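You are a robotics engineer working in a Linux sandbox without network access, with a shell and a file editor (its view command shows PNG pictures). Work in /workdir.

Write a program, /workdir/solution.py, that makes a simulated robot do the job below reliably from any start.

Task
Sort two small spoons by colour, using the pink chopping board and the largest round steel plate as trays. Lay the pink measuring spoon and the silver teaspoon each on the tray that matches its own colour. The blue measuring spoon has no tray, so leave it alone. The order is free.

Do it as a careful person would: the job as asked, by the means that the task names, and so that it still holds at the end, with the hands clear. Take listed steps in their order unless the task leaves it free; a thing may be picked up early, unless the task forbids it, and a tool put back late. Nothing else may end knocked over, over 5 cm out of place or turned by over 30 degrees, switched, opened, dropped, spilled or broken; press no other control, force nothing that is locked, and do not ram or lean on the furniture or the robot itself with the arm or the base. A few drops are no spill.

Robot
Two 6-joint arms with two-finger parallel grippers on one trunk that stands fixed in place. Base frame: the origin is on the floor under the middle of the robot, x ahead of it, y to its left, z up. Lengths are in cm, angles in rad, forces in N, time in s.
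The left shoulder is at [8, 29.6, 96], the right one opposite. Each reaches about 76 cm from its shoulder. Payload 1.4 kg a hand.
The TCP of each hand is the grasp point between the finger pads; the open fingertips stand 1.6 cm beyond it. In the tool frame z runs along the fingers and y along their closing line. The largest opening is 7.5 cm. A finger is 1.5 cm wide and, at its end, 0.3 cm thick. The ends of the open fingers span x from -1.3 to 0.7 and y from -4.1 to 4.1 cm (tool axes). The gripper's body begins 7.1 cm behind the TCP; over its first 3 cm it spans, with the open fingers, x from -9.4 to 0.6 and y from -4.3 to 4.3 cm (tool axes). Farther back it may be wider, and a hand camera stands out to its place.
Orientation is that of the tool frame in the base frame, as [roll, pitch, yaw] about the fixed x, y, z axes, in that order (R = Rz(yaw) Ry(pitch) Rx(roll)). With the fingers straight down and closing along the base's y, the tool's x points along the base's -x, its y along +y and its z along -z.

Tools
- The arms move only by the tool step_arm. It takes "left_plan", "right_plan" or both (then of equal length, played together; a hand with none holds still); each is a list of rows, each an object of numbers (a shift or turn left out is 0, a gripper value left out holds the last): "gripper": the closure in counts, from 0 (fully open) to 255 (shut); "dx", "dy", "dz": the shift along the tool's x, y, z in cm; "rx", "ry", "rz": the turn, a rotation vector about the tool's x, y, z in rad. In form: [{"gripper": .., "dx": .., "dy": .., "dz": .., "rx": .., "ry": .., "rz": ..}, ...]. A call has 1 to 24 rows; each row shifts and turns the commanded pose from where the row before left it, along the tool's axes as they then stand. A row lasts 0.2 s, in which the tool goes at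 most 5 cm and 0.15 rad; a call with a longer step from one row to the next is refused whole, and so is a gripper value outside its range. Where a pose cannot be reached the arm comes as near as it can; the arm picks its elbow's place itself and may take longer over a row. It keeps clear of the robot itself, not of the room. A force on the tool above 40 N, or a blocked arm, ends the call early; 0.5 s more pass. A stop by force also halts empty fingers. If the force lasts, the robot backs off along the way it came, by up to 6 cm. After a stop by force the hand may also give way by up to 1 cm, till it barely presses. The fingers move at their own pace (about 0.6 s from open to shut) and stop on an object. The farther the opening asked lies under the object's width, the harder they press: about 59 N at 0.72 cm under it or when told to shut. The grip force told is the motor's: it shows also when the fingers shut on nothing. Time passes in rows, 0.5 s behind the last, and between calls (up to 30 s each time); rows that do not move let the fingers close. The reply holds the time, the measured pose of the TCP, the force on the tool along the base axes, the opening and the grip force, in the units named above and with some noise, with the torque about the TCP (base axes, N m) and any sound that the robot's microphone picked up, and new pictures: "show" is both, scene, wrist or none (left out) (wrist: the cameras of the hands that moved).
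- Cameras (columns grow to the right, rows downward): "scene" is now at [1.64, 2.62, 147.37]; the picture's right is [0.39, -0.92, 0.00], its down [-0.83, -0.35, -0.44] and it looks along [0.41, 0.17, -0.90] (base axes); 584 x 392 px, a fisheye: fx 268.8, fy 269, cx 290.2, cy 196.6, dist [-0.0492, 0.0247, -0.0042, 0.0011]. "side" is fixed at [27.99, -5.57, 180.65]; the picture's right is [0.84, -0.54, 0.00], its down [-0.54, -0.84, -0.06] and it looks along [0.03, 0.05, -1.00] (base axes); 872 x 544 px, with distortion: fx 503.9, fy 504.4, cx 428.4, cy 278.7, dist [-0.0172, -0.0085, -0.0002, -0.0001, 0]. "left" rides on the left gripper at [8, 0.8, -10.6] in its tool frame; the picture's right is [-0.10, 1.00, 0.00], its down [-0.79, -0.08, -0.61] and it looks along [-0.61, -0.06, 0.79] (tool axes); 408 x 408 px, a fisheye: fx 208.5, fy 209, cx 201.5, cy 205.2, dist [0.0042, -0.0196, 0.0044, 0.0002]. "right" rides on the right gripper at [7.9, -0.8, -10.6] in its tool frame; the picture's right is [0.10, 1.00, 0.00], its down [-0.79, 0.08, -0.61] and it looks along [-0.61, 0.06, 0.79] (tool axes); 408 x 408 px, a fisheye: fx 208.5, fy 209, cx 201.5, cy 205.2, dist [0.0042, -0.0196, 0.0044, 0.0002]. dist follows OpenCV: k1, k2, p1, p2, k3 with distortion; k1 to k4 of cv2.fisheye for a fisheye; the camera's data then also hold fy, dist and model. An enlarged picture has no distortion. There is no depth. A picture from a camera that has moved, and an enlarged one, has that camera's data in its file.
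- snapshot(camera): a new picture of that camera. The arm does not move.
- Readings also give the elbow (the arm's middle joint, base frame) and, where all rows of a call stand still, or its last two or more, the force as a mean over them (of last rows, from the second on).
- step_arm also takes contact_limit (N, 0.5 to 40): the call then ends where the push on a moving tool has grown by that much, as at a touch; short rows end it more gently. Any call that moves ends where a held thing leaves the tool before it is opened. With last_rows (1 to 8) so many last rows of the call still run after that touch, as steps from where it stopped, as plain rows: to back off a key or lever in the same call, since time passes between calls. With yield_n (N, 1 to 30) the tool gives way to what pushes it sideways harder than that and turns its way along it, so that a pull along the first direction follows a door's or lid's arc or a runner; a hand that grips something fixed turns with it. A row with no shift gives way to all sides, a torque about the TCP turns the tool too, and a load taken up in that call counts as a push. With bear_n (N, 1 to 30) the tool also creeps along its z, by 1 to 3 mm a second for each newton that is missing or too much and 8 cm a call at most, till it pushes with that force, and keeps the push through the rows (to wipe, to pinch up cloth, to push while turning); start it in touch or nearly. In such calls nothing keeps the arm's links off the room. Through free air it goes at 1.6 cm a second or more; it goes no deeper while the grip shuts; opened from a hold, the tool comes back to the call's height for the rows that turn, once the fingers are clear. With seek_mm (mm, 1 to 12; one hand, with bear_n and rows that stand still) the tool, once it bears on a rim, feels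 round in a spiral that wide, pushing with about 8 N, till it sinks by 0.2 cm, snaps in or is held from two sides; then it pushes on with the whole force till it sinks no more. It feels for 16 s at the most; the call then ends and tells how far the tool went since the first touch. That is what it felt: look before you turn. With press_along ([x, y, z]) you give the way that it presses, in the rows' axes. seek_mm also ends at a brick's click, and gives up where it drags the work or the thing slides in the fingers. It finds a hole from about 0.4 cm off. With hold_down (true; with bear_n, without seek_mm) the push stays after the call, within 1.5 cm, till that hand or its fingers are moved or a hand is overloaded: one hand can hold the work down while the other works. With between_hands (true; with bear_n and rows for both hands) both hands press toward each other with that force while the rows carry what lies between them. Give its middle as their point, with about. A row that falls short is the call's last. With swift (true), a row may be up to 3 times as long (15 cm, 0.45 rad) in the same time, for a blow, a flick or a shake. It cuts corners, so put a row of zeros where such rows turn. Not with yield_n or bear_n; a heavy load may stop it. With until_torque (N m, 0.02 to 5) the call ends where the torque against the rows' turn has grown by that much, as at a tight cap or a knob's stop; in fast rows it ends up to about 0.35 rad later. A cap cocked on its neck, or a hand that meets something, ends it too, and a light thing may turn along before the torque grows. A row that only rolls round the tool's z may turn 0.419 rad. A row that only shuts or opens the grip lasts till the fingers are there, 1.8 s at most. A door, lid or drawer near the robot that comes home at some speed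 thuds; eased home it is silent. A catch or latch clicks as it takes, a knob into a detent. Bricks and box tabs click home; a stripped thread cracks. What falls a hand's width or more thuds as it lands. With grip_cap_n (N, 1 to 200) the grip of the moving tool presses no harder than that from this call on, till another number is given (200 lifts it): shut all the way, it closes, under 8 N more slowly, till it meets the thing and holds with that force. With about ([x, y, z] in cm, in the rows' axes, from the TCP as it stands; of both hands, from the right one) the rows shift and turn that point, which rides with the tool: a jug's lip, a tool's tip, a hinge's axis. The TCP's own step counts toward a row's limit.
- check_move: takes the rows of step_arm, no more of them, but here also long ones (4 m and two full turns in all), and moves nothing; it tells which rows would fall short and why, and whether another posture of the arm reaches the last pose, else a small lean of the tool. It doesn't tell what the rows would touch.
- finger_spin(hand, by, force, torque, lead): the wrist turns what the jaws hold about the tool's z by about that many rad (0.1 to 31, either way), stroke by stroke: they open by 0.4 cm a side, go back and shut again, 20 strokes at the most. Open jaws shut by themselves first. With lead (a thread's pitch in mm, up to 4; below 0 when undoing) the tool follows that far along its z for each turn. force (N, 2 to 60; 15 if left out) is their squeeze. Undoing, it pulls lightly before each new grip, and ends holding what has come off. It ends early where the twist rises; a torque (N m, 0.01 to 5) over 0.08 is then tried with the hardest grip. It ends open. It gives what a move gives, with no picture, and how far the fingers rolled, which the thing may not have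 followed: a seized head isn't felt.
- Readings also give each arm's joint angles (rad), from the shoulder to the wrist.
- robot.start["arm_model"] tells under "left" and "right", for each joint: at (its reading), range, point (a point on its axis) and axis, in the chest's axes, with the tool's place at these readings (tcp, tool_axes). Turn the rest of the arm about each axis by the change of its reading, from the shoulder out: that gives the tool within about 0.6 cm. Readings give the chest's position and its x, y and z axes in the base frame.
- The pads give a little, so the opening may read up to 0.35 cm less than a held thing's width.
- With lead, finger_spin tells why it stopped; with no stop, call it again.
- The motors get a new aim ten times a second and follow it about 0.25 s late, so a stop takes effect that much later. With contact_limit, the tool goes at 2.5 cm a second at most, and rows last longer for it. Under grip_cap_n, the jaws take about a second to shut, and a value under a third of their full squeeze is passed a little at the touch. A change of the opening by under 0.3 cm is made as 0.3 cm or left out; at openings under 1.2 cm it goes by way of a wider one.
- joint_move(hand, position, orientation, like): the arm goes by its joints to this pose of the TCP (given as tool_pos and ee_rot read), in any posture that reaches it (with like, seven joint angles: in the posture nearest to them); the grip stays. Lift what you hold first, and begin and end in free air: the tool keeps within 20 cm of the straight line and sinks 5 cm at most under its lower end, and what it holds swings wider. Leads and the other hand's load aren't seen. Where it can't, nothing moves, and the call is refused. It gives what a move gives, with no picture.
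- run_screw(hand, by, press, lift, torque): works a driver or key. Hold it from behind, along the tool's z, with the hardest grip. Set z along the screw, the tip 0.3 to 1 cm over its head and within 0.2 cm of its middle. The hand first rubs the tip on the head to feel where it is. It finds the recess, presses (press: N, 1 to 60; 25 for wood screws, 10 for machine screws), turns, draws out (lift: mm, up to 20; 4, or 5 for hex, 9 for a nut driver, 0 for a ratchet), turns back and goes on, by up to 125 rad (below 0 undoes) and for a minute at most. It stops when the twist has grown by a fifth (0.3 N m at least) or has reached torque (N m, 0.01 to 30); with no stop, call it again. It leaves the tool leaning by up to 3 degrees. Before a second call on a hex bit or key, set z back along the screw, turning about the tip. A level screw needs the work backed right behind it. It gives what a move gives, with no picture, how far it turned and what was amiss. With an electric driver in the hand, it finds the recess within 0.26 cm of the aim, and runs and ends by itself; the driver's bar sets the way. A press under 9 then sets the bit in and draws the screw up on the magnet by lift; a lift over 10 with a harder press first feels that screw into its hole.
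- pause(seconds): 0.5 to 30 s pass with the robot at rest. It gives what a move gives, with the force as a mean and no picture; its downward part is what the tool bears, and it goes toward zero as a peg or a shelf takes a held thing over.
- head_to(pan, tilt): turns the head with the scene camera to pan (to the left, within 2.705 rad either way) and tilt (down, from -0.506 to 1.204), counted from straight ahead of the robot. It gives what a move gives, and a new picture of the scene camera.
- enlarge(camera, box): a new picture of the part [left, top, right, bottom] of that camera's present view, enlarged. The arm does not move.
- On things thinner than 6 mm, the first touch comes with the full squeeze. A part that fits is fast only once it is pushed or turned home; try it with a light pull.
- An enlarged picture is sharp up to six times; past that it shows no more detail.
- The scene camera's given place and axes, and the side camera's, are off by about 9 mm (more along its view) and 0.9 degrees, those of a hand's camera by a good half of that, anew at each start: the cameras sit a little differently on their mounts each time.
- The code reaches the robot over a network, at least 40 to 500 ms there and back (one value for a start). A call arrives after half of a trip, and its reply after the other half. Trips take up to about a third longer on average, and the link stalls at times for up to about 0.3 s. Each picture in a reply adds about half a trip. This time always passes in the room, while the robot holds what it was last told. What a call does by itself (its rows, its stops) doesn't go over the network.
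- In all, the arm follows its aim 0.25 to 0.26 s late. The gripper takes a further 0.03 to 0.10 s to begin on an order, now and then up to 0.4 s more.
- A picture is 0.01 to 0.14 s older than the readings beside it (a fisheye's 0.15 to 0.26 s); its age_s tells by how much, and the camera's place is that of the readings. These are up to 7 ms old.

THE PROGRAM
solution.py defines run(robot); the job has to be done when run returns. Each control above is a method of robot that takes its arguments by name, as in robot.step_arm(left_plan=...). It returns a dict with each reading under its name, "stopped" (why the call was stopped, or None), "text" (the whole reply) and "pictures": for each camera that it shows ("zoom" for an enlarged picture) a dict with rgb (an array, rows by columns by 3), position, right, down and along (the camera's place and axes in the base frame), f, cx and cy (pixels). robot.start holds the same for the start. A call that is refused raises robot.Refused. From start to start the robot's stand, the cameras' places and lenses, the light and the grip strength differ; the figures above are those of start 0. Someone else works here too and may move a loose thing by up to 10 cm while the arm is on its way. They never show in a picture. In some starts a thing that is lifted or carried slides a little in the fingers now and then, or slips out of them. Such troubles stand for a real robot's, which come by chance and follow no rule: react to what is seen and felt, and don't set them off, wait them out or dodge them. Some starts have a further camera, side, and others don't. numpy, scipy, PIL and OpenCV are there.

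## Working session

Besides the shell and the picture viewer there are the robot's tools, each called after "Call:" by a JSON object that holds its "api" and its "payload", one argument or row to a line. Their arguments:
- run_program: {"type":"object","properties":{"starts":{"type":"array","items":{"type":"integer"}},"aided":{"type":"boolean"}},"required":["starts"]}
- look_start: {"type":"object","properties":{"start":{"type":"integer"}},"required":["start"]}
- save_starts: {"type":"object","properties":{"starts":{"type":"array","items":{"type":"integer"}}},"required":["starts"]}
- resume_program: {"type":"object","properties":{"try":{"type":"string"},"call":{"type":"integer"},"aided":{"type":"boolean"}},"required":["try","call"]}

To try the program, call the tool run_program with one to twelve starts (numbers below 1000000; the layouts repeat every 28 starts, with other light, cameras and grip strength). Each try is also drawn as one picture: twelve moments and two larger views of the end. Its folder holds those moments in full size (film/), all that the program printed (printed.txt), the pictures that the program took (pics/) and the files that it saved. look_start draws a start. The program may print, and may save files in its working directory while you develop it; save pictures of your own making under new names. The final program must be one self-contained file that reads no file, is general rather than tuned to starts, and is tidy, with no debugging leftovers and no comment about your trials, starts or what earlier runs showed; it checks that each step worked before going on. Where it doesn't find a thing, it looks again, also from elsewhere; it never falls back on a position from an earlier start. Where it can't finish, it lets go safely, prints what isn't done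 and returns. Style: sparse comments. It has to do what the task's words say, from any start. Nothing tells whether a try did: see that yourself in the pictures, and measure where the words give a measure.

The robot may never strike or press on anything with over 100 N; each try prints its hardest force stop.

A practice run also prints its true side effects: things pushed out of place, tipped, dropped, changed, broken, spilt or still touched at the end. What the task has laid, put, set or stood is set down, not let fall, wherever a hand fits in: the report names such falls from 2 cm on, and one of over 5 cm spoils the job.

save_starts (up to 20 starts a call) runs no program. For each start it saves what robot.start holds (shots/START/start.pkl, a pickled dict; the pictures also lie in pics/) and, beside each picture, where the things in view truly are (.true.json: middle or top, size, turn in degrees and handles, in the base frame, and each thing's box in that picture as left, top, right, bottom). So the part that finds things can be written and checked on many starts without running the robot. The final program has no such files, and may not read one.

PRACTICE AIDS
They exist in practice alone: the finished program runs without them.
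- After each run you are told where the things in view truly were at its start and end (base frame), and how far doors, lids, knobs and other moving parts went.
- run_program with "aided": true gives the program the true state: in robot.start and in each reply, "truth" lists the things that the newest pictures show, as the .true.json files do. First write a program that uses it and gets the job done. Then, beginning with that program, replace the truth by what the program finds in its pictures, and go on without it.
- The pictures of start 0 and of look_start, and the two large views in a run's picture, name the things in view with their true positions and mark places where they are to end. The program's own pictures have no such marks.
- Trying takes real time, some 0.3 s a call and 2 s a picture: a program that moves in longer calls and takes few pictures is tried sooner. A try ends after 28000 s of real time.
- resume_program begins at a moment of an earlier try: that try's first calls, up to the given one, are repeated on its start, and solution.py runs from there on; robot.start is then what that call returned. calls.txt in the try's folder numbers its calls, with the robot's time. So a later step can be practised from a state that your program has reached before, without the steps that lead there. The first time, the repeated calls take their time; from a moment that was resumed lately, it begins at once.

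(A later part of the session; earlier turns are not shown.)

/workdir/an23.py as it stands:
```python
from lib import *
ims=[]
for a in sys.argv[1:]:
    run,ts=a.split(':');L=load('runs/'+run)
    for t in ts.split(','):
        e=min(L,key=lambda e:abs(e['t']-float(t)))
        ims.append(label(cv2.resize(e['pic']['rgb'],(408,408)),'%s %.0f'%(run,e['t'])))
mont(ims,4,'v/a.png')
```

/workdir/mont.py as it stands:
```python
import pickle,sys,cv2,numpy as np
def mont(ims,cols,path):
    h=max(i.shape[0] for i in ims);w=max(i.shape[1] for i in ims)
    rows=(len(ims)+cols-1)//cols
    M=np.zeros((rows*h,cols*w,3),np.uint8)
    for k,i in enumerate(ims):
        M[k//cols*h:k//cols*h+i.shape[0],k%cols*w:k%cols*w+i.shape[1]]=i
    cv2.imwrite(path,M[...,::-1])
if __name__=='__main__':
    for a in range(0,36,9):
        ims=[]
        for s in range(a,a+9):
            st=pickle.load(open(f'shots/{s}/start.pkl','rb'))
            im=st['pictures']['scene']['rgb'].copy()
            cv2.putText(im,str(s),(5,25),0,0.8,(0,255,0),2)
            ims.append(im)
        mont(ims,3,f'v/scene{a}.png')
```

Call:
{"api": "run_program", "payload": {
  "starts": [0,1,11,12,14,15,16,17,18,19,20,21],
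  "aided": true
}}

```text
start 0: the program ran to its end; ended at 165 s after 116 calls; force stops 0; side effects: none; picture: runs/010_start0/film.png
truly, at the start (base frame, cm): measuring spoon middle [37.1, 0.7, 77.2], turned -45.0 degrees; chopping board middle [55.9, 19.8, 76.6], turned -45.0 degrees; teaspoon middle [53.7, 17.7, 77.9], turned -45.0 degrees; large steel plate middle [31.8, 0.7, 77.2], turned -45.0 degrees; measuring spoon middle [47.2, -18.9, 76.6], turned -45.0 degrees; long spoon middle [59.7, -18.4, 88.0], turned -151.0 degrees; long spoon middle [61.9, -20.4, 88.0], turned -163.0 degrees; long spoon middle [61.5, -18.7, 86.1], turned -116.0 degrees; long spoon middle [63.9, -21.7, 87.0], turned -118.0 degrees; drink stirrer middle [65.7, -23.5, 88.4], turned -136.0 degrees; long spoon middle [65.7, -24.2, 88.0], turned -97.0 degrees; small spoon middle [57.8, -15.7, 82.3], turned -134.0 degrees; cutlery caddy middle [63.1, -17.8, 83.4], turned -45.0 degrees
truly, at the end (base frame, cm): measuring spoon middle [56.1, 20.5, 78.1], turned -44.0 degrees; chopping board middle [55.9, 19.8, 76.6], turned -45.0 degrees; teaspoon middle [29.3, -0.3, 77.1], turned -61.0 degrees; large steel plate middle [32.7, 0.7, 77.2], turned -46.0 degrees; measuring spoon middle [47.2, -18.9, 76.6], turned -45.0 degrees; long spoon middle [59.7, -18.4, 88.0], turned -151.0 degrees; long spoon middle [61.9, -20.4, 88.0], turned -163.0 degrees
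Done: both spoons lie on their trays.

start 1: the program ran to its end; ended at 191 s after 139 calls; force stops 0; side effects: none; picture: runs/010_start1/film.png
truly, at the start (base frame, cm): measuring spoon middle [44.2, 0.7, 77.2], turned -45.0 degrees; chopping board middle [62.9, 19.8, 76.6], turned -45.0 degrees; teaspoon middle [60.8, 17.7, 77.9], turned -45.0 degrees; large steel plate middle [38.9, 0.7, 77.2], turned -45.0 degrees; measuring spoon middle [54.3, -18.9, 76.6], turned -45.0 degrees; small spoon middle [64.9, -15.7, 82.3], turned -134.0 degrees; long spoon middle [66.7, -18.4, 88.0], turned -151.0 degrees; small spoon middle [67.7, -12.5, 81.4], turned 45.0 degrees; long spoon middle [68.5, -18.7, 86.1], turned -116.0 degrees; long spoon middle [70.0, -13.9, 88.0], turned 73.0 degrees; long spoon middle [68.9, -20.4, 88.0], turned -163.0 degrees; cutlery caddy middle [70.1, -17.8, 83.4], turned -45.0 degrees; long spoon middle [71.0, -21.8, 87.0], turned -118.0 degrees; drink stirrer middle [73.1, -16.3, 89.8], turned 56.0 degrees; drink stirrer middle [72.7, -23.6, 88.4], turned -136.0 degrees; long spoon middle [72.7, -24.3, 88.0], turned -97.0 degrees
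truly, at the end (base frame, cm): measuring spoon middle [59.0, 17.3, 78.1], turned -45.0 degrees; chopping board middle [62.9, 19.8, 76.6], turned -45.0 degrees; teaspoon middle [37.4, -0.5, 77.1], turned -60.0 degrees; large steel plate middle [39.5, 0.9, 77.2], turned -46.0 degrees
truly, parts that move: mixer drive coupling turns from 0 (shut) to 360 (open) degrees: 0 at the start, 0 to 0 on the way, 0 at the end
Looking again: the teaspoon slipped out of the fingers.
Done: both spoons lie on their trays.

start 11: the program ran to its end; ended at 170 s after 129 calls; force stops 0; side effects: none; picture: runs/010_start11/film.png
truly, at the start (base frame, cm): measuring spoon middle [40.6, -2.9, 77.2], turned -45.0 degrees; chopping board middle [59.4, 16.3, 76.6], turned -45.0 degrees; teaspoon middle [57.3, 14.2, 77.9], turned -45.0 degrees; large steel plate middle [35.4, -2.8, 77.2], turned -45.0 degrees; measuring spoon middle [50.7, -22.4, 76.6], turned -45.0 degrees; long spoon middle [63.2, -21.9, 88.0], turned -151.0 degrees; long spoon middle [65.4, -23.9, 88.0], turned -163.0 degrees; long spoon middle [65.0, -22.2, 86.1], turned -116.0 degrees; small spoon middle [64.1, -16.0, 81.4], turned 45.0 degrees; long spoon middle [67.4, -25.3, 87.0], turned -118.0 degrees; small spoon middle [61.3, -19.3, 82.3], turned -134.0 degrees; drink stirrer middle [69.2, -27.1, 88.4], turned -136.0 degrees; long spoon middle [66.5, -17.4, 88.0], turned 73.0 degrees; long spoon middle [69.2, -27.8, 88.0], turned -97.0 degrees
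truly, at the end (base frame, cm): measuring spoon middle [57.0, 16.0, 78.1], turned -43.0 degrees; chopping board middle [59.4, 16.3, 76.6], turned -45.0 degrees; teaspoon middle [34.6, -3.7, 77.1], turned -63.0 degrees; large steel plate middle [36.0, -3.0, 77.2], turned -47.0 degrees; measuring spoon middle [50.7, -22.4, 76.6], turned -45.0 degrees
truly, parts that move: mixer safety pin slides from 0 (shut) to 4 (open) mm: -0 at the start, -0 to -0 on the way, -0 at the end; mixer drive coupling turns from 0 (shut) to 360 (open) degrees: 0 at the start, 0 to 0 on the way, 0 at the end
Done: both spoons lie on their trays.

start 12: the program ran to its end; ended at 197 s after 139 calls; force stops 0; side effects: none; picture: runs/010_start12/film.png
truly, at the start (base frame, cm): measuring spoon middle [44.2, 0.7, 77.2], turned -45.0 degrees; chopping board middle [62.9, 19.8, 76.6], turned -45.0 degrees; teaspoon middle [60.8, 17.7, 77.9], turned -45.0 degrees; large steel plate middle [38.9, 0.7, 77.2], turned -45.0 degrees; measuring spoon middle [54.3, -18.9, 76.6], turned -45.0 degrees; long spoon middle [66.7, -18.4, 88.0], turned -151.0 degrees; long spoon middle [68.9, -20.4, 88.0], turned -163.0 degrees; long spoon middle [71.0, -21.8, 87.0], turned -118.0 degrees; drink stirrer middle [72.7, -23.6, 88.4], turned -136.0 degrees; long spoon middle [72.7, -24.3, 88.0], turned -97.0 degrees; long spoon middle [68.5, -18.7, 86.1], turned -116.0 degrees; small spoon middle [64.9, -15.7, 82.3], turned -134.0 degrees
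truly, at the end (base frame, cm): measuring spoon middle [58.5, 17.9, 78.1], turned -43.0 degrees; chopping board middle [62.9, 19.8, 76.6], turned -45.0 degrees; teaspoon middle [37.4, -0.2, 77.1], turned -26.0 degrees; large steel plate middle [39.6, 0.9, 77.2], turned -46.0 degrees
truly, parts that move: mixer safety pin slides from 0 (shut) to 4 (open) mm: -0 at the start, -0 to -0 on the way, -0 at the end; mixer drive coupling turns from 0 (shut) to 360 (open) degrees: 0 at the start, 0 to 0 on the way, 0 at the end
Looking again: the teaspoon slipped out of the fingers.
Done: both spoons lie on their trays.

start 14: the program ran to its end; ended at 167 s after 118 calls; force stops 0; side effects: none; picture: runs/010_start14/film.png
truly, at the start (base frame, cm): measuring spoon middle [44.2, 0.7, 77.2], turned -45.0 degrees; chopping board middle [62.9, 19.8, 76.6], turned -45.0 degrees; teaspoon middle [60.8, 17.7, 77.9], turned -45.0 degrees; large steel plate middle [38.9, 0.7, 77.2], turned -45.0 degrees; measuring spoon middle [54.3, -18.9, 76.6], turned -45.0 degrees; small spoon middle [64.9, -15.7, 82.3], turned -134.0 degrees; long spoon middle [66.7, -18.4, 88.0], turned -151.0 degrees; small spoon middle [67.7, -12.5, 81.4], turned 45.0 degrees; long spoon middle [68.5, -18.7, 86.1], turned -116.0 degrees; long spoon middle [70.0, -13.9, 88.0], turned 73.0 degrees; long spoon middle [68.9, -20.4, 88.0], turned -163.0 degrees; cutlery caddy middle [70.2, -17.8, 83.4], turned -45.0 degrees; long spoon middle [71.0, -21.7, 87.0], turned -118.0 degrees; drink stirrer middle [73.1, -16.2, 89.8], turned 56.0 degrees; drink stirrer middle [72.7, -23.5, 88.4], turned -136.0 degrees; long spoon middle [72.8, -24.2, 88.0], turned -97.0 degrees
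truly, at the end (base frame, cm): measuring spoon middle [59.5, 17.4, 78.1], turned -46.0 degrees; chopping board middle [62.9, 19.8, 76.6], turned -45.0 degrees; teaspoon middle [38.8, -0.1, 77.1], turned -61.0 degrees; large steel plate middle [40.0, 1.0, 77.2], turned -46.0 degrees
truly, parts that move: mixer safety pin slides from 0 (shut) to 4 (open) mm: -0 at the start, -0 to -0 on the way, -0 at the end; mixer drive coupling turns from 0 (shut) to 360 (open) degrees: 0 at the start, 0 to 0 on the way, 0 at the end
Done: both spoons lie on their trays.

start 15: the program ran to its end; ended at 152 s after 111 calls; force stops 0; side effects: none; picture: runs/010_start15/film.png
truly, at the start (base frame, cm): measuring spoon middle [40.6, -2.9, 77.2], turned -45.0 degrees; chopping board middle [59.4, 16.3, 76.6], turned -45.0 degrees; teaspoon middle [57.3, 14.1, 77.9], turned -45.0 degrees; large steel plate middle [35.4, -2.8, 77.2], turned -45.0 degrees; measuring spoon middle [50.7, -22.5, 76.6], turned -45.0 degrees; long spoon middle [63.2, -21.9, 88.0], turned -151.0 degrees; long spoon middle [65.4, -24.0, 88.0], turned -163.0 degrees; long spoon middle [65.0, -22.3, 86.1], turned -116.0 degrees; long spoon middle [67.4, -25.3, 87.0], turned -118.0 degrees
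truly, at the end (base frame, cm): measuring spoon middle [58.9, 16.7, 78.1], turned -44.0 degrees; chopping board middle [59.4, 16.3, 76.6], turned -45.0 degrees; teaspoon middle [35.0, -3.3, 77.1], turned -82.0 degrees; large steel plate middle [35.8, -2.6, 77.2], turned -44.0 degrees; measuring spoon middle [50.7, -22.5, 76.6], turned -45.0 degrees
truly, parts that move: mixer safety pin slides from 0 (shut) to 4 (open) mm: -0 at the start, -0 to -0 on the way, -0 at the end; mixer drive coupling turns from 0 (shut) to 360 (open) degrees: 0 at the start, 0 to 0 on the way, 0 at the end
Done: both spoons lie on their trays.

start 16: the program ran to its end; ended at 203 s after 122 calls; force stops 0; side effects: none; picture: runs/010_start16/film.png
truly, at the start (base frame, cm): measuring spoon middle [44.2, 0.7, 77.2], turned -45.0 degrees; chopping board middle [62.9, 19.8, 76.6], turned -45.0 degrees; teaspoon middle [60.8, 17.7, 77.9], turned -45.0 degrees; large steel plate middle [38.9, 0.7, 77.2], turned -45.0 degrees; measuring spoon middle [54.3, -18.9, 76.6], turned -45.0 degrees; small spoon middle [64.9, -15.7, 82.3], turned -134.0 degrees; long spoon middle [66.7, -18.4, 88.0], turned -151.0 degrees; small spoon middle [67.7, -12.5, 81.4], turned 45.0 degrees; long spoon middle [68.5, -18.7, 86.1], turned -116.0 degrees; long spoon middle [68.9, -20.4, 88.0], turned -163.0 degrees; long spoon middle [70.0, -13.9, 88.0], turned 73.0 degrees; cutlery caddy middle [70.2, -17.8, 83.4], turned -45.0 degrees; long spoon middle [71.0, -21.7, 87.0], turned -118.0 degrees; drink stirrer middle [73.1, -16.2, 89.8], turned 56.0 degrees; drink stirrer middle [72.7, -23.5, 88.4], turned -136.0 degrees; long spoon middle [72.8, -24.2, 88.0], turned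 -97.0 degrees
truly, at the end (base frame, cm): measuring spoon middle [57.5, 12.4, 78.1], turned -44.0 degrees; chopping board middle [62.9, 19.8, 76.6], turned -45.0 degrees; teaspoon middle [37.9, -0.8, 77.1], turned -63.0 degrees; large steel plate middle [39.7, 0.6, 77.2], turned -46.0 degrees
truly, parts that move: mixer safety pin slides from 0 (shut) to 4 (open) mm: -0 at the start, -0 to -0 on the way, -0 at the end; mixer drive coupling turns from 0 (shut) to 360 (open) degrees: 0 at the start, 0 to 0 on the way, 0 at the end
Done: both spoons lie on their trays.

start 17: the program ran to its end; ended at 551 s after 414 calls; force stops 0; side effects: none; picture: runs/010_start17/film.png
truly, at the start (base frame, cm): measuring spoon middle [40.6, -2.9, 77.2], turned -45.0 degrees; chopping board middle [59.4, 16.3, 76.6], turned -45.0 degrees; teaspoon middle [57.3, 14.2, 77.9], turned -45.0 degrees; large steel plate middle [35.4, -2.8, 77.2], turned -45.0 degrees; measuring spoon middle [50.7, -22.4, 76.6], turned -45.0 degrees; small spoon middle [61.3, -19.3, 82.3], turned -134.0 degrees; long spoon middle [63.2, -21.9, 88.0], turned -151.0 degrees; small spoon middle [64.1, -16.0, 81.4], turned 45.0 degrees; long spoon middle [66.5, -17.4, 88.0], turned 73.0 degrees; long spoon middle [65.0, -22.2, 86.1], turned -116.0 degrees; long spoon middle [65.4, -23.9, 88.0], turned -163.0 degrees; cutlery caddy middle [66.6, -21.3, 83.4], turned -45.0 degrees; drink stirrer middle [69.5, -19.8, 89.8], turned 56.0 degrees; long spoon middle [67.4, -25.3, 87.0], turned -118.0 degrees; drink stirrer middle [69.2, -27.1, 88.4], turned -136.0 degrees; long spoon middle [70.3, -21.9, 87.4], turned 16.0 degrees
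truly, at the end (base frame, cm): measuring spoon middle [58.2, 16.2, 78.1], turned -45.0 degrees; chopping board middle [59.4, 16.3, 76.6], turned -45.0 degrees; teaspoon middle [53.1, 6.2, 77.9], turned -65.0 degrees; large steel plate middle [35.3, -2.9, 77.2], turned -46.0 degrees; measuring spoon middle [50.7, -22.4, 76.6], turned -45.0 degrees; long spoon middle [63.2, -21.9, 88.0], turned -151.0 degrees
truly, parts that move: mixer safety pin slides from 0 (shut) to 4 (open) mm: -0 at the start, -0 to -0 on the way, -0 at the end; mixer drive coupling turns from 0 (shut) to 360 (open) degrees: 0 at the start, 0 to 0 on the way, 0 at the end
Looking again: the plate is not where it was seen.
Looking again: the plate is not where it was seen.
Looking again: the plate is not where it was seen.
Looking again: the plate is not where it was seen.
Looking again: the plate is not where it was seen.
Looking again: the plate is not where it was seen.
Not done: the teaspoon is not seen on the plate.

start 18: the program ran to its end; ended at 589 s after 323 calls; force stops 0; side effects: measuring spoon was let fall 3 cm into its place; picture: runs/010_start18/film.png
truly, at the start (base frame, cm): measuring spoon middle [40.6, -2.9, 77.2], turned -45.0 degrees; chopping board middle [59.4, 16.3, 76.6], turned -45.0 degrees; teaspoon middle [57.3, 14.2, 77.9], turned -45.0 degrees; large steel plate middle [35.4, -2.8, 77.2], turned -45.0 degrees; measuring spoon middle [50.7, -22.4, 76.6], turned -45.0 degrees; long spoon middle [63.2, -21.9, 88.0], turned -151.0 degrees; long spoon middle [65.4, -23.9, 88.0], turned -163.0 degrees; long spoon middle [65.0, -22.2, 86.1], turned -116.0 degrees; long spoon middle [67.4, -25.3, 87.0], turned -118.0 degrees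; small spoon middle [61.3, -19.3, 82.3], turned -134.0 degrees; drink stirrer middle [69.2, -27.1, 88.4], turned -136.0 degrees; long spoon middle [69.2, -27.8, 88.0], turned -97.0 degrees
truly, at the end (base frame, cm): measuring spoon middle [54.9, 13.1, 78.1], turned -25.0 degrees; chopping board middle [59.4, 16.3, 76.6], turned -45.0 degrees; teaspoon middle [42.9, 6.5, 78.2], turned -78.0 degrees; large steel plate middle [35.7, -2.7, 77.2], turned -44.0 degrees; measuring spoon middle [50.7, -22.4, 76.6], turned -45.0 degrees
truly, parts that move: mixer safety pin slides from 0 (shut) to 4 (open) mm: -0 at the start, -0 to -0 on the way, -0 at the end; mixer drive coupling turns from 0 (shut) to 360 (open) degrees: 0 at the start, 0 to 0 on the way, 0 at the end; mixer rotor turns from 0 (shut) to 360 (open) degrees: 0 at the start, 0 to 0 on the way, 0 at the end
Looking again: the teaspoon slipped out of the fingers.
Looking again: the plate is not where it was seen.
Looking again: the plate is not where it was seen.
Looking again: the teaspoon slipped out of the fingers.
Looking again: the plate is not where it was seen.
Looking again: the teaspoon slipped out of the fingers.
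Looking again: the pink measuring spoon slipped out of the fingers.
Not done: the teaspoon is not seen on the plate.

start 19: the program ran to its end; ended at 244 s after 146 calls; force stops 0; side effects: none; picture: runs/010_start19/film.png
truly, at the start (base frame, cm): measuring spoon middle [40.6, -2.9, 77.2], turned -45.0 degrees; chopping board middle [59.4, 16.3, 76.6], turned -45.0 degrees; teaspoon middle [57.3, 14.1, 77.9], turned -45.0 degrees; large steel plate middle [35.4, -2.8, 77.2], turned -45.0 degrees; measuring spoon middle [50.7, -22.5, 76.6], turned -45.0 degrees; small spoon middle [61.3, -19.3, 82.3], turned -134.0 degrees; long spoon middle [63.2, -21.9, 88.0], turned -151.0 degrees; small spoon middle [64.1, -16.1, 81.4], turned 45.0 degrees; long spoon middle [66.5, -17.4, 88.0], turned 73.0 degrees; long spoon middle [65.0, -22.3, 86.1], turned -116.0 degrees; long spoon middle [65.4, -24.0, 88.0], turned -163.0 degrees; cutlery caddy middle [66.6, -21.4, 83.4], turned -45.0 degrees; drink stirrer middle [69.5, -19.8, 89.8], turned 56.0 degrees; long spoon middle [67.4, -25.3, 87.0], turned -118.0 degrees; long spoon middle [70.2, -21.9, 87.4], turned 16.0 degrees; drink stirrer middle [69.2, -27.1, 88.4], turned -136.0 degrees
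truly, at the end (base frame, cm): measuring spoon middle [58.8, 15.9, 78.1], turned -42.0 degrees; chopping board middle [59.4, 16.3, 76.6], turned -45.0 degrees; teaspoon middle [32.8, -3.8, 77.1], turned -59.0 degrees; large steel plate middle [35.3, -3.3, 77.2], turned -43.0 degrees; measuring spoon middle [50.7, -22.5, 76.6], turned -45.0 degrees
Looking again: the teaspoon slipped out of the fingers.
Done: both spoons lie on their trays.

start 20: the program ran to its end; ended at 162 s after 119 calls; force stops 0; side effects: none; picture: runs/010_start20/film.png
truly, at the start (base frame, cm): measuring spoon middle [40.6, -2.9, 77.2], turned -45.0 degrees; chopping board middle [59.4, 16.3, 76.6], turned -45.0 degrees; teaspoon middle [57.3, 14.2, 77.9], turned -45.0 degrees; large steel plate middle [35.4, -2.8, 77.2], turned -45.0 degrees; measuring spoon middle [50.7, -22.4, 76.6], turned -45.0 degrees; small spoon middle [61.3, -19.3, 82.3], turned -134.0 degrees; long spoon middle [63.2, -21.9, 88.0], turned -151.0 degrees; small spoon middle [64.1, -16.0, 81.4], turned 45.0 degrees; long spoon middle [66.5, -17.4, 88.0], turned 73.0 degrees; long spoon middle [65.0, -22.2, 86.1], turned -116.0 degrees; long spoon middle [65.4, -23.9, 88.0], turned -163.0 degrees; cutlery caddy middle [66.6, -21.3, 83.4], turned -45.0 degrees; long spoon middle [67.4, -25.3, 87.0], turned -118.0 degrees; drink stirrer middle [69.5, -19.8, 89.8], turned 56.0 degrees; drink stirrer middle [69.2, -27.1, 88.4], turned -136.0 degrees; long spoon middle [70.3, -21.9, 87.4], turned 16.0 degrees
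truly, at the end (base frame, cm): measuring spoon middle [58.6, 17.0, 78.1], turned -45.0 degrees; chopping board middle [59.4, 16.3, 76.6], turned -45.0 degrees; teaspoon middle [33.6, -3.0, 77.1], turned -60.0 degrees; large steel plate middle [36.3, -2.4, 77.2], turned -46.0 degrees; measuring spoon middle [50.7, -22.4, 76.6], turned -45.0 degrees
truly, parts that move: mixer safety pin slides from 0 (shut) to 4 (open) mm: -0 at the start, -0 to -0 on the way, -0 at the end
Done: both spoons lie on their trays.

start 21: the program ran to its end; ended at 361 s after 230 calls; force stops 0; side effects: none; picture: runs/010_start21/film.png
truly, at the start (base frame, cm): measuring spoon middle [40.6, -2.9, 77.2], turned -45.0 degrees; chopping board middle [59.4, 16.3, 76.6], turned -45.0 degrees; teaspoon middle [57.3, 14.1, 77.9], turned -45.0 degrees; large steel plate middle [35.4, -2.8, 77.2], turned -45.0 degrees; measuring spoon middle [50.7, -22.5, 76.6], turned -45.0 degrees; long spoon middle [63.2, -21.9, 88.0], turned -151.0 degrees; small spoon middle [61.3, -19.3, 82.3], turned -134.0 degrees; long spoon middle [65.0, -22.3, 86.1], turned -116.0 degrees; long spoon middle [66.5, -17.4, 88.0], turned 73.0 degrees; small spoon middle [64.1, -16.1, 81.4], turned 45.0 degrees; long spoon middle [65.4, -24.0, 88.0], turned -163.0 degrees; long spoon middle [67.4, -25.3, 87.0], turned -118.0 degrees; cutlery caddy middle [66.6, -21.4, 83.4], turned -45.0 degrees; drink stirrer middle [69.5, -19.8, 89.8], turned 56.0 degrees; drink stirrer middle [69.2, -27.1, 88.4], turned -136.0 degrees; long spoon middle [69.2, -27.8, 88.0], turned -97.0 degrees
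truly, at the end (base frame, cm): measuring spoon middle [59.6, 17.4, 78.1], turned -47.0 degrees; chopping board middle [59.4, 16.3, 76.6], turned -45.0 degrees; teaspoon middle [34.5, -3.4, 77.1], turned -64.0 degrees; large steel plate middle [35.2, -2.9, 77.2], turned -44.0 degrees; measuring spoon middle [50.7, -22.5, 76.6], turned -45.0 degrees
truly, parts that move: mixer safety pin slides from 0 (shut) to 4 (open) mm: -0 at the start, -0 to -0 on the way, -0 at the end; mixer drive coupling turns from 0 (shut) to 360 (open) degrees: 0 at the start, 0 to 0 on the way, 0 at the end; mixer rotor turns from 0 (shut) to 360 (open) degrees: 0 at the start, 0 to 0 on the way, 0 at the end
Looking again: the fingers missed the teaspoon.
Looking again: the teaspoon slipped out of the fingers.
Looking again: the fingers shut on nothing.
Looking again: the teaspoon slipped out of the fingers.
Done: both spoons lie on their trays.
```

```bash
cd /workdir && grep -vE "^ *[0-9.]+    #" runs/010_start17/trace.txt | head -90
```

```text
   0.0       TRUTH pink [40.6, -2.9, 77.2] -45.0 20 [75.7, 78.8]
   0.0       TRUTH board [59.4, 16.3, 76.6] -45.0 0 [76.0, 77.2]
   0.0       TRUTH tea [57.3, 14.2, 77.9] -45.0 0 [77.2, 78.6]
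   0.0       TRUTH plate [35.4, -2.8, 77.2] -45.0 0 [76.0, 78.4]
   0.0       TRUTH blue [50.7, -22.4, 76.6] -45.0 0 [76.0, 77.2]
   3.6 WITHDRAW
   5.6 SURVEY
   6.9 board (60.0 16.0 135) err(0.7 0.2 180) z 76.86 [-0.  0.  0.] 0.0s
   6.9 plate (35.4 -3.2 0) err(0.3 -0.3 45) 0.2s
   6.9 board (59.8 15.8 135) err(0.6 -0.0 -180) z 76.67 [ 0. -0.  0.] 0.0s
   6.9 plate (35.6 -2.8 0) err(0.2 0.1 45) 0.0s
   6.9 spoon tea zoom (57.8 13.8 -43) 0.66 err(0.6 0.1 2) 4.6s
   6.9 spoon pink zoom (41.7 -3.9 -47) 0.36 err(1.4 0.1 -2) 5.5s
   6.9 CALIBRATE
  18.0 mount [ 0.44 -0.57  0.29]
  19.0 board~ (57.2 15.0 135) err(-0.7 -2.4 -180) 0.6s
  19.0 board (59.7 15.9 133) err(0.5 -0.1 178) z 75.73 [-0.44 -3.66  0.  ] 0.0s
  19.0 PICK teaspoon
  20.6 PLAN_GRASP teaspoon
  20.6   plan (57.2+14.4j) -43.0 [18.] 0.0s
  23.0       TRUTH tea [50.4, 10.4, 77.9] -57.0 13 [76.9, 79.0]
  23.0 board~ (59.7 16.3 133) err(0.3 0.2 178) 0.6s
  23.0 track tea (50.7 10.3 -57) 0.68 err(0.3 0.2 0) 0.9s
  23.0 PLAN_GRASP teaspoon
  23.0   plan (50.2+11j) -57.0 [18.] 0.0s
  25.6 board~ (59.7 16.1 133) err(0.4 0.1 178) 0.3s
  25.6 track tea (50.7 10.2 -57) 0.78 err(0.3 0.2 -0) 0.3s
  25.6 PLAN_GRASP teaspoon
  25.6   plan (50.2+11j) -57.0 [18.] 0.0s
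  28.1 track tea (50.8 10.3 -57) 0.77 err(0.3 0.3 -0) 0.5s
  40.7 track tea (50.5 10.8 -57) 0.75 err(-0.3 0.3 0) 0.1s
  43.9 PLACE
  43.9 PLAN_SPOT
  43.9   plan (33.6-3.8j) -57.0 [] 0.0s
  43.9 CARRY
  54.7       TRUTH tea [33.1, -4.6, 81.0] -58.0 13 [79.9, 82.2]
  54.7 plate (35.6 -0.0 0) err(-1.8 2.1 45) 0.0s
  54.7 PLAN_SPOT
  54.7   plan (33.6-1j) -57.0 [] 0.0s
  54.7 CARRY
  56.9       TRUTH tea [33.0, -2.1, 81.1] -58.0 13 [79.9, 82.2]
  56.9 plate None  0.0s
  56.9 >> Looking again: the plate is not where it was seen.
  56.9 WITHDRAW
  56.9 CARRY
  77.2 RELEASE
  86.7 SURVEY
  87.8       TRUTH tea [50.9, 10.2, 77.9] -58.0 13 [76.9, 79.0]
  87.8 board (59.9 16.0 135) err(0.6 0.1 180) z 76.68 [ 0. -0.  0.] 0.0s
  87.8 plate (35.3 -3.2 0) err(0.3 -0.3 45) 0.4s
  87.8 board (59.8 15.8 135) err(0.6 -0.1 -180) z 76.70 [ 0. -0.  0.] 0.0s
  87.8 plate (35.7 -2.8 0) err(0.3 0.2 45) 0.0s
  87.8 spoon tea zoom (51.4 9.7 -56) 0.65 err(0.7 0.2 2) 2.7s
  87.8 spoon pink zoom (41.7 -3.9 -47) 0.35 err(1.5 0.0 -2) 2.8s
  87.8 PICK teaspoon
  95.0 PLAN_GRASP teaspoon
  95.0   plan (50.9+10.5j) -56.0 [18.] 0.0s
  99.7 board~ (59.8 17.0 135) err(-0.3 0.8 -180) 0.2s
  99.7 track tea (50.7 10.8 -58) 0.78 err(-0.6 0.2 0) 0.2s
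  99.7 PLAN_GRASP teaspoon
  99.7   plan (50.3+11.5j) -58.0 [18.] 0.0s
 102.1 track tea (50.8 10.6 -59) 0.77 err(-0.4 0.2 -1) 0.1s
 116.6 track tea (50.9 10.6 -58) 0.75 err(-0.4 0.2 0) 0.2s
 119.8 PLACE
 119.8 PLAN_SPOT
 119.8   plan (33.3-3.2j) -58.0 [] 0.0s
 119.8 CARRY
 130.9       TRUTH tea [33.4, -4.8, 81.0] -59.0 17 [79.7, 82.2]
 130.9 plate (35.5 -0.2 0) err(-1.7 1.9 45) 0.0s
 130.9 PLAN_SPOT
 130.9   plan (33.1-0.6j) -58.0 [] 0.0s
 130.9 CARRY
 133.1       TRUTH tea [33.1, -2.4, 80.9] -59.0 17 [79.7, 82.1]
 133.1 plate None  0.1s
 133.1 >> Looking again: the plate is not where it was seen.
 133.1 WITHDRAW
 133.1 CARRY
 153.6 RELEASE
 163.5 SURVEY
 164.6       TRUTH tea [51.1, 9.7, 77.9] -59.0 5 [77.1, 78.7]
 164.6 board (59.9 16.0 135) err(0.7 0.2 -180) z 76.70 [ 0. -0.  0.] 0.0s
 164.6 plate (35.3 -3.2 0) err(0.2 -0.3 45) 0.5s
 164.6 board (59.7 15.8 135) err(0.7 -0.0 -180) z 76.71 [ 0. -0.  0.] 0.0s
 164.6 plate (35.7 -2.8 0) err(0.2 0.2 45) 0.1s
 164.6 spoon tea zoom (51.6 9.3 -58) 0.68 err(0.6 0.2 1) 4.7s
 164.6 spoon pink zoom (41.6 -3.8 -47) 0.36 err(1.4 0.1 -2) 2.7s
 164.6 PICK teaspoon
 171.9 PLAN_GRASP teaspoon
 171.9   plan (51.1+10j) -58.0 [18.] 0.0s
 176.6 board~ (59.9 17.0 135) err(-0.0 1.0 -180) 0.2s
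```

```bash
cd /workdir && grep -vE "^ *[0-9.]+    #" runs/010_start18/trace.txt | head -220
```

```text
   0.0       TRUTH pink [40.6, -2.9, 77.2] -45.0 20 [75.7, 78.8]
   0.0       TRUTH board [59.4, 16.3, 76.6] -45.0 0 [76.0, 77.2]
   0.0       TRUTH tea [57.3, 14.2, 77.9] -45.0 0 [77.2, 78.6]
   0.0       TRUTH plate [35.4, -2.8, 77.2] -45.0 0 [76.0, 78.4]
   0.0       TRUTH blue [50.7, -22.4, 76.6] -45.0 0 [76.0, 77.2]
   3.2 WITHDRAW
   6.8 SURVEY
   8.4 board (60.2 16.5 135) err(0.5 0.7 -180) z 75.66 [ 0. -0.  0.] 0.0s
   8.4 plate (35.8 -3.3 0) err(0.7 -0.1 45) 0.4s
   8.4 board (59.8 16.2 136) err(0.4 0.3 -179) z 75.98 [ 0. -0.  0.] 0.1s
   8.4 plate (36.0 -2.7 0) err(0.4 0.5 45) 0.2s
   8.4 spoon tea zoom (58.0 14.3 -43) 0.67 err(0.4 0.5 2) 5.6s
   8.4 spoon pink zoom (42.0 -3.6 -46) 0.61 err(1.5 0.5 -1) 5.2s
   8.4 CALIBRATE
  21.5 mount [0.53 0.12 0.42]
  23.1 board~ (59.2 15.4 136) err(0.5 -0.7 -179) 0.2s
  23.1 board (59.9 15.7 135) err(0.8 -0.1 180) z 75.81 [ 1.   -1.14  0.  ] 0.0s
  23.1 PICK teaspoon
  25.1 PLAN_GRASP teaspoon
  25.1   plan (57.3+14.9j) -43.0 [18.] 0.0s
  28.1 board~ (59.9 15.9 135) err(0.7 0.1 180) 0.3s
  28.1 track tea (57.8 13.6 -44) 0.80 err(0.7 -0.1 1) 0.4s
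  28.1 PLAN_GRASP teaspoon
  28.1   plan (57.1+14.2j) -44.0 [18.] 0.0s
  31.4 track tea (57.7 13.7 -45) 0.79 err(0.7 -0.1 -0) 0.2s
  48.4 track tea (57.4 14.2 -45) 0.77 err(0.0 0.1 0) 0.1s
  52.3 PLACE
  52.3 PLAN_SPOT
  52.3   plan (34.2-3.9j) -59.0 [] 0.0s
  52.3 CARRY
  60.6 >> Looking again: the teaspoon slipped out of the fingers.
  60.6 WITHDRAW
  67.5 SURVEY
  68.9       TRUTH tea [49.8, 10.3, 77.9] -48.0 13 [76.9, 79.0]
  68.9 board (60.2 16.5 136) err(0.4 0.7 -179) z 75.77 [ 0. -0.  0.] 0.0s
  68.9 plate (35.8 -3.1 0) err(0.5 0.1 45) 0.3s
  68.9 board (59.8 16.2 136) err(0.4 0.3 -179) z 75.98 [ 0. -0.  0.] 0.0s
  68.9 plate (36.0 -2.7 0) err(0.4 0.5 45) 0.0s
  68.9 spoon tea zoom (50.6 10.3 -46) 0.63 err(0.5 0.6 2) 2.7s
  68.9 spoon pink zoom (42.1 -3.7 -46) 0.61 err(1.6 0.5 -1) 2.4s
  68.9 PICK teaspoon
  77.0 PLAN_GRASP teaspoon
  77.0   plan (49.9+11j) -46.0 [18.] 0.0s
  82.2 board~ (59.6 16.6 136) err(-0.1 0.4 -179) 0.2s
  82.2 track tea (49.7 10.5 -47) 0.74 err(-0.2 0.0 1) 0.2s
  82.2 PLAN_GRASP teaspoon
  82.2   plan (49+11.1j) -47.0 [18.] 0.0s
  85.5 track tea (49.7 10.4 -47) 0.73 err(-0.1 -0.0 1) 0.1s
 104.9 track tea (49.8 10.4 -46) 0.71 err(-0.1 0.1 2) 0.1s
 108.8 PLACE
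 108.8 PLAN_SPOT
 108.8   plan (33.7-3.1j) -62.0 [] 0.0s
 108.8 CARRY
 122.5       TRUTH tea [33.9, -3.5, 81.2] -64.0 14 [80.0, 82.4]
 122.5 plate None  0.0s
 122.5 >> Looking again: the plate is not where it was seen.
 122.5 WITHDRAW
 122.5 CARRY
 149.8 RELEASE
 163.1 SURVEY
 164.6       TRUTH tea [50.0, 9.9, 77.9] -49.0 0 [77.2, 78.6]
 164.6 board (60.2 16.5 136) err(0.5 0.7 -179) z 75.73 [ 0. -0.  0.] 0.0s
 164.6 plate (35.8 -3.1 0) err(0.5 0.1 45) 0.3s
 164.6 board (59.9 16.2 136) err(0.4 0.3 -179) z 75.97 [ 0. -0.  0.] 0.0s
 164.6 plate (36.0 -2.7 0) err(0.4 0.5 45) 0.1s
 164.6 spoon tea zoom (50.7 9.9 -48) 0.69 err(0.5 0.6 1) 2.7s
 164.6 spoon pink zoom (42.0 -3.6 -46) 0.61 err(1.5 0.5 -1) 2.5s
 164.6 PICK teaspoon
 172.9 PLAN_GRASP teaspoon
 172.9   plan (50.1+10.6j) -48.0 [18.] 0.0s
 178.0 board~ (59.9 16.6 136) err(0.1 0.6 -179) 0.1s
 178.0 track tea (49.9 10.0 -49) 0.81 err(-0.2 -0.0 -0) 0.2s
 178.0 PLAN_GRASP teaspoon
 178.0   plan (49.3+10.7j) -49.0 [18.] 0.0s
 181.5 track tea (50.0 10.0 -49) 0.77 err(-0.1 0.0 -0) 0.2s
 201.0 track tea (50.0 10.2 -49) 0.74 err(-0.2 0.2 0) 0.1s
 204.7 PLACE
 204.7 PLAN_SPOT
 204.7   plan (33.8-3.4j) -49.0 [] 0.0s
 204.7 CARRY
 218.4       TRUTH tea [34.3, -3.6, 81.2] -50.0 7 [79.6, 82.7]
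 218.4 plate None  0.0s
 218.4 >> Looking again: the plate is not where it was seen.
 218.4 WITHDRAW
 218.4 CARRY
 248.3 RELEASE
 261.7 SURVEY
 263.1       TRUTH tea [50.9, 9.9, 77.9] -49.0 0 [77.2, 78.6]
 263.1 board (60.2 16.5 136) err(0.4 0.7 -179) z 75.73 [ 0. -0.  0.] 0.0s
 263.1 plate (35.8 -3.1 0) err(0.5 0.1 45) 0.3s
 263.1 board (59.9 16.2 136) err(0.4 0.3 -179) z 75.95 [ 0. -0.  0.] 0.0s
 263.1 plate (36.0 -2.7 0) err(0.4 0.5 45) 0.0s
 263.1 spoon tea zoom (51.7 9.9 -48) 0.66 err(0.5 0.6 1) 2.5s
 263.1 spoon pink zoom (42.1 -3.7 -46) 0.62 err(1.6 0.5 -1) 2.3s
 263.1 PICK teaspoon
 271.0 PLAN_GRASP teaspoon
 271.0   plan (51.1+10.6j) -48.0 [18.] 0.0s
 276.4 board~ (59.9 16.6 136) err(0.1 0.6 -179) 0.2s
 276.4 track tea (50.8 10.1 -49) 0.83 err(-0.2 0.1 0) 0.2s
 276.4 PLAN_GRASP teaspoon
 276.4   plan (50.2+10.8j) -49.0 [18.] 0.0s
 279.7 track tea (50.9 10.0 -49) 0.78 err(-0.1 0.1 -0) 0.1s
 299.2 track tea (51.0 10.2 -50) 0.77 err(-0.2 0.2 -1) 0.1s
 303.2 PLACE
 303.2 PLAN_SPOT
 303.2   plan (33.7-3.4j) -49.0 [] 0.0s
 303.2 CARRY
 309.8 >> Looking again: the teaspoon slipped out of the fingers.
 309.8 WITHDRAW
 316.5 SURVEY
 317.9       TRUTH tea [47.2, 8.9, 77.9] -54.0 13 [76.9, 79.0]
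 317.9 board (60.2 16.5 136) err(0.4 0.7 -179) z 75.74 [ 0. -0.  0.] 0.0s
 317.9 plate (35.8 -3.1 0) err(0.5 0.1 45) 0.4s
 317.9 board (59.8 16.2 136) err(0.4 0.2 -179) z 76.02 [ 0. -0.  0.] 0.0s
 317.9 plate (36.0 -2.7 0) err(0.4 0.5 45) 0.1s
 317.9 spoon tea zoom (48.0 8.9 -52) 0.59 err(0.4 0.6 2) 2.8s
 317.9 spoon pink zoom (41.9 -3.6 -46) 0.61 err(1.4 0.5 -1) 2.7s
 317.9 PICK teaspoon
 326.6 PLAN_GRASP teaspoon
 326.6   plan (47.4+9.6j) -52.0 [18.] 0.0s
 331.8 board~ (59.6 16.6 136) err(-0.1 0.4 -179) 0.2s
 331.8 plate (35.2 0.1 0) err(-2.2 1.9 45) 0.0s
 331.8 track tea (47.1 9.1 -53) 0.59 err(-0.2 0.0 1) 0.2s
 331.8 PLAN_GRASP teaspoon
 331.8   plan (46.6+9.8j) -53.0 [18.] 0.0s
 335.1 track tea (47.2 9.0 -53) 0.58 err(-0.1 0.1 1) 0.2s
 354.6 track tea (47.3 9.0 -53) 0.54 err(-0.0 0.1 1) 0.2s
 358.5 PLACE
 358.5 PLAN_SPOT
 358.5   plan (32-0.3j) -68.0 [] 0.0s
 358.5 CARRY
 370.6       TRUTH tea [32.4, -1.0, 81.2] -71.0 19 [79.8, 82.6]
 370.6 plate None  0.1s
 370.6 >> Looking again: the plate is not where it was seen.
 370.6 WITHDRAW
 370.6 CARRY
 398.0 RELEASE
 411.7 SURVEY
 413.2       TRUTH tea [48.0, 8.5, 77.9] -74.0 13 [76.9, 79.0]
 413.2 board (60.2 16.5 136) err(0.4 0.7 -179) z 75.80 [ 0. -0.  0.] 0.0s
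 413.2 plate (35.8 -3.1 0) err(0.5 0.0 45) 0.3s
 413.2 board (59.8 16.2 136) err(0.4 0.2 -179) z 76.00 [ 0. -0.  0.] 0.0s
 413.2 plate (36.0 -2.7 0) err(0.4 0.5 45) 0.1s
 413.2 spoon tea zoom (48.8 8.5 -72) 0.54 err(0.2 0.7 2) 2.5s
 413.2 spoon pink zoom (42.0 -3.7 -47) 0.61 err(1.6 0.5 -2) 2.3s
 413.2 PICK teaspoon
 421.2 PLAN_GRASP teaspoon
 421.2   plan (48.5+9.3j) -72.0 [18.] 0.0s
 426.7 board~ (59.8 16.6 136) err(0.1 0.5 -179) 0.2s
 426.7 plate (36.6 -0.3 0) err(-0.9 2.6 45) 0.0s
 426.7 track tea (48.0 8.7 -73) 0.72 err(-0.2 0.0 1) 0.2s
 426.7 PLAN_GRASP teaspoon
 426.7   plan (47.6+10.1j) -73.0 [18.] 0.0s
 430.0 track tea (48.0 8.7 -73) 0.73 err(-0.2 0.0 1) 0.1s
 433.1 track tea (48.0 8.6 -73) 0.72 err(-0.1 0.0 1) 0.1s
 452.5 track tea (47.9 8.8 -73) 0.67 err(-0.3 0.0 1) 0.1s
 456.2 PLACE
 456.2 PLAN_SPOT
 456.2   plan (34.3+0.6j) -73.0 [] 0.0s
 456.2 CARRY
 462.9 >> Looking again: the teaspoon slipped out of the fingers.
 462.9 WITHDRAW
 470.4 SURVEY
 471.9       TRUTH tea [42.7, 6.4, 78.2] -78.0 15 [75.8, 80.6]
 471.9 board (60.2 16.5 136) err(0.5 0.7 -179) z 75.72 [ 0. -0.  0.] 0.0s
 471.9 plate (35.8 -3.1 0) err(0.5 0.0 45) 0.3s
 471.9 board (59.8 16.2 136) err(0.4 0.2 -179) z 76.03 [ 0. -0.  0.] 0.0s
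 471.9 plate (35.8 -2.7 0) err(0.2 0.3 45) 0.0s
 471.9 spoon tea zoom (43.4 6.5 -91) 0.27 err(0.0 0.7 -13) 2.4s
 471.9 spoon pink zoom (42.0 -3.6 -46) 0.59 err(1.5 0.5 -1) 2.4s
 471.9 SEARCH teaspoon
 485.4 board~ (59.2 16.4 136) err(-0.2 -0.1 -179) 0.2s
 485.4 plate (34.6 -0.1 0) err(-2.4 1.3 45) 0.0s
 485.4 spoon tea hand (41.1 -0.8 138) 0.24 err(6.7 -3.1 -144) 0.6s
 490.4 board~ (59.4 16.8 136) err(-0.3 0.4 -179) 0.1s
 490.4 plate None  0.0s
 490.4 spoon tea hand (44.5 6.0 136) 0.26 err(0.7 1.7 -146) 0.6s
 494.6 plate None  0.0s
 494.6 spoon tea hand (41.3 -10.2 -158) 0.27 err(15.9 -4.9 -80) 0.6s
 499.4 plate None  0.0s
 499.4 spoon tea hand (35.3 -12.0 -175) 0.32 err(16.4 -11.0 -97) 0.6s
 504.8 board~ (59.6 16.6 136) err(-0.1 0.4 -179) 0.1s
 504.8 plate (34.8 -0.3 0) err(-2.2 1.3 45) 0.0s
 504.8 spoon tea hand (44.9 5.6 136) 0.18 err(1.3 2.0 -146) 0.6s
 509.5 board~ (59.4 17.2 139) err(-0.6 0.6 -176) 0.1s
 509.5 plate (36.4 -0.1 0) err(-1.2 2.6 45) 0.0s
 509.5 spoon tea hand (42.7 5.2 -78) 0.19 err(1.2 -0.2 -0) 0.6s
 515.0 board~ (58.8 16.0 133) err(-0.2 -0.6 178) 0.1s
 515.0 spoon tea hand (71.1 30.7 136) 0.19 err(-17.9 32.8 -146) 0.6s
 519.9 board~ (59.4 16.0 136) err(0.2 -0.2 -179) 0.1s
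 519.9 spoon tea hand (70.1 13.6 52) 0.16 err(-1.3 28.3 130) 0.6s
 524.3 board~ (60.0 16.6 136) err(0.2 0.6 -179) 0.1s
 524.3 spoon tea hand (62.8 6.4 -139) 0.24 err(4.2 19.7 -61) 0.6s
 529.0 board~ (60.2 16.8 136) err(0.2 0.9 -179) 0.1s
 529.0 spoon tea hand (60.9 4.2 48) 0.19 err(5.9 17.3 126) 0.6s
 529.0 PICK pink measuring spoon
 532.7 PLAN_GRASP pink measuring spoon
 532.7   plan (41.4-3j) -46.0 [18.] 0.0s
 536.6 plate (34.8 -0.7 0) err(-1.9 1.0 45) 0.0s
 536.6 track pink (40.7 -2.6 -46) 0.76 err(-0.1 0.3 -1) 0.2s
 536.6 PLAN_GRASP pink measuring spoon
 536.6   plan (40.1-2j) -46.0 [18.] 0.0s
 539.7 track pink (40.8 -2.5 -45) 0.78 err(-0.1 0.4 -0) 0.1s
 557.8 track pink (40.9 -2.4 -46) 0.71 err(-0.2 0.5 -1) 0.1s
 561.7 PLACE
 561.7 PLAN_SPOT
 561.7   plan (58.9+17.1j) -46.0 [] 0.0s
 561.7 CARRY
 575.0 >> Looking again: the pink measuring spoon slipped out of the fingers.
 575.0 WITHDRAW
 579.9 SURVEY
 581.4       TRUTH pink [54.9, 13.1, 78.1] -25.0 20 [76.5, 79.6]
 581.4       TRUTH plate [35.7, -2.7, 77.2] -44.0 0 [76.0, 78.4]
 581.4 board (60.2 16.4 136) err(0.4 0.6 -179) z 75.81 [ 0. -0.  0.] 0.0s
 581.4 plate (36.0 -3.0 0) err(0.4 -0.0 44) 0.3s
 581.4 board (59.8 16.2 136) err(0.4 0.2 -179) z 76.01 [ 0. -0.  0.] 0.0s
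 581.4 plate (36.2 -2.6 0) err(0.2 0.4 44) 0.0s
 581.4 spoon tea zoom (43.6 6.6 -90) 0.28 err(0.1 0.7 -12) 2.5s
 581.4 spoon pink zoom (55.7 13.1 -27) 0.73 err(0.7 0.3 -2) 2.4s
 581.4 WITHDRAW
```

```bash
cd /workdir && python an23.py 010_start17:54.7,56.9,6.9 010_start18:122.5,218.4,331.8,471.9,485.4,494.6 010_start15:55 010_start14:55 010_start20:55; cat lib.py
```

```text
import pickle,sys,time,glob
import numpy as np,cv2
import core
from core import *
from mont import mont
np.set_printoptions(precision=2,suppress=True,linewidth=200)
def P(d):
    p=Picture.__new__(Picture);p.__dict__.update(d);return p
def T(e,k):
    t=e['truth'][k];return Pose(complex(*t['centre'][:2]),np.exp(1j*np.radians(t['yaw'])))
def err(p,t):
    if not p:return 'None'
    d=(p.at-t.at)/t.way;return '(%.1f %.1f %.0f)'%(d.real,d.imag,np.degrees(np.angle(p.way/t.way)))
def load(run): return pickle.load(open(run+'/log.pkl','rb'))
def label(im,s): cv2.putText(im,s,(4,16),0,0.5,(0,255,0),1,cv2.LINE_AA);return im
```

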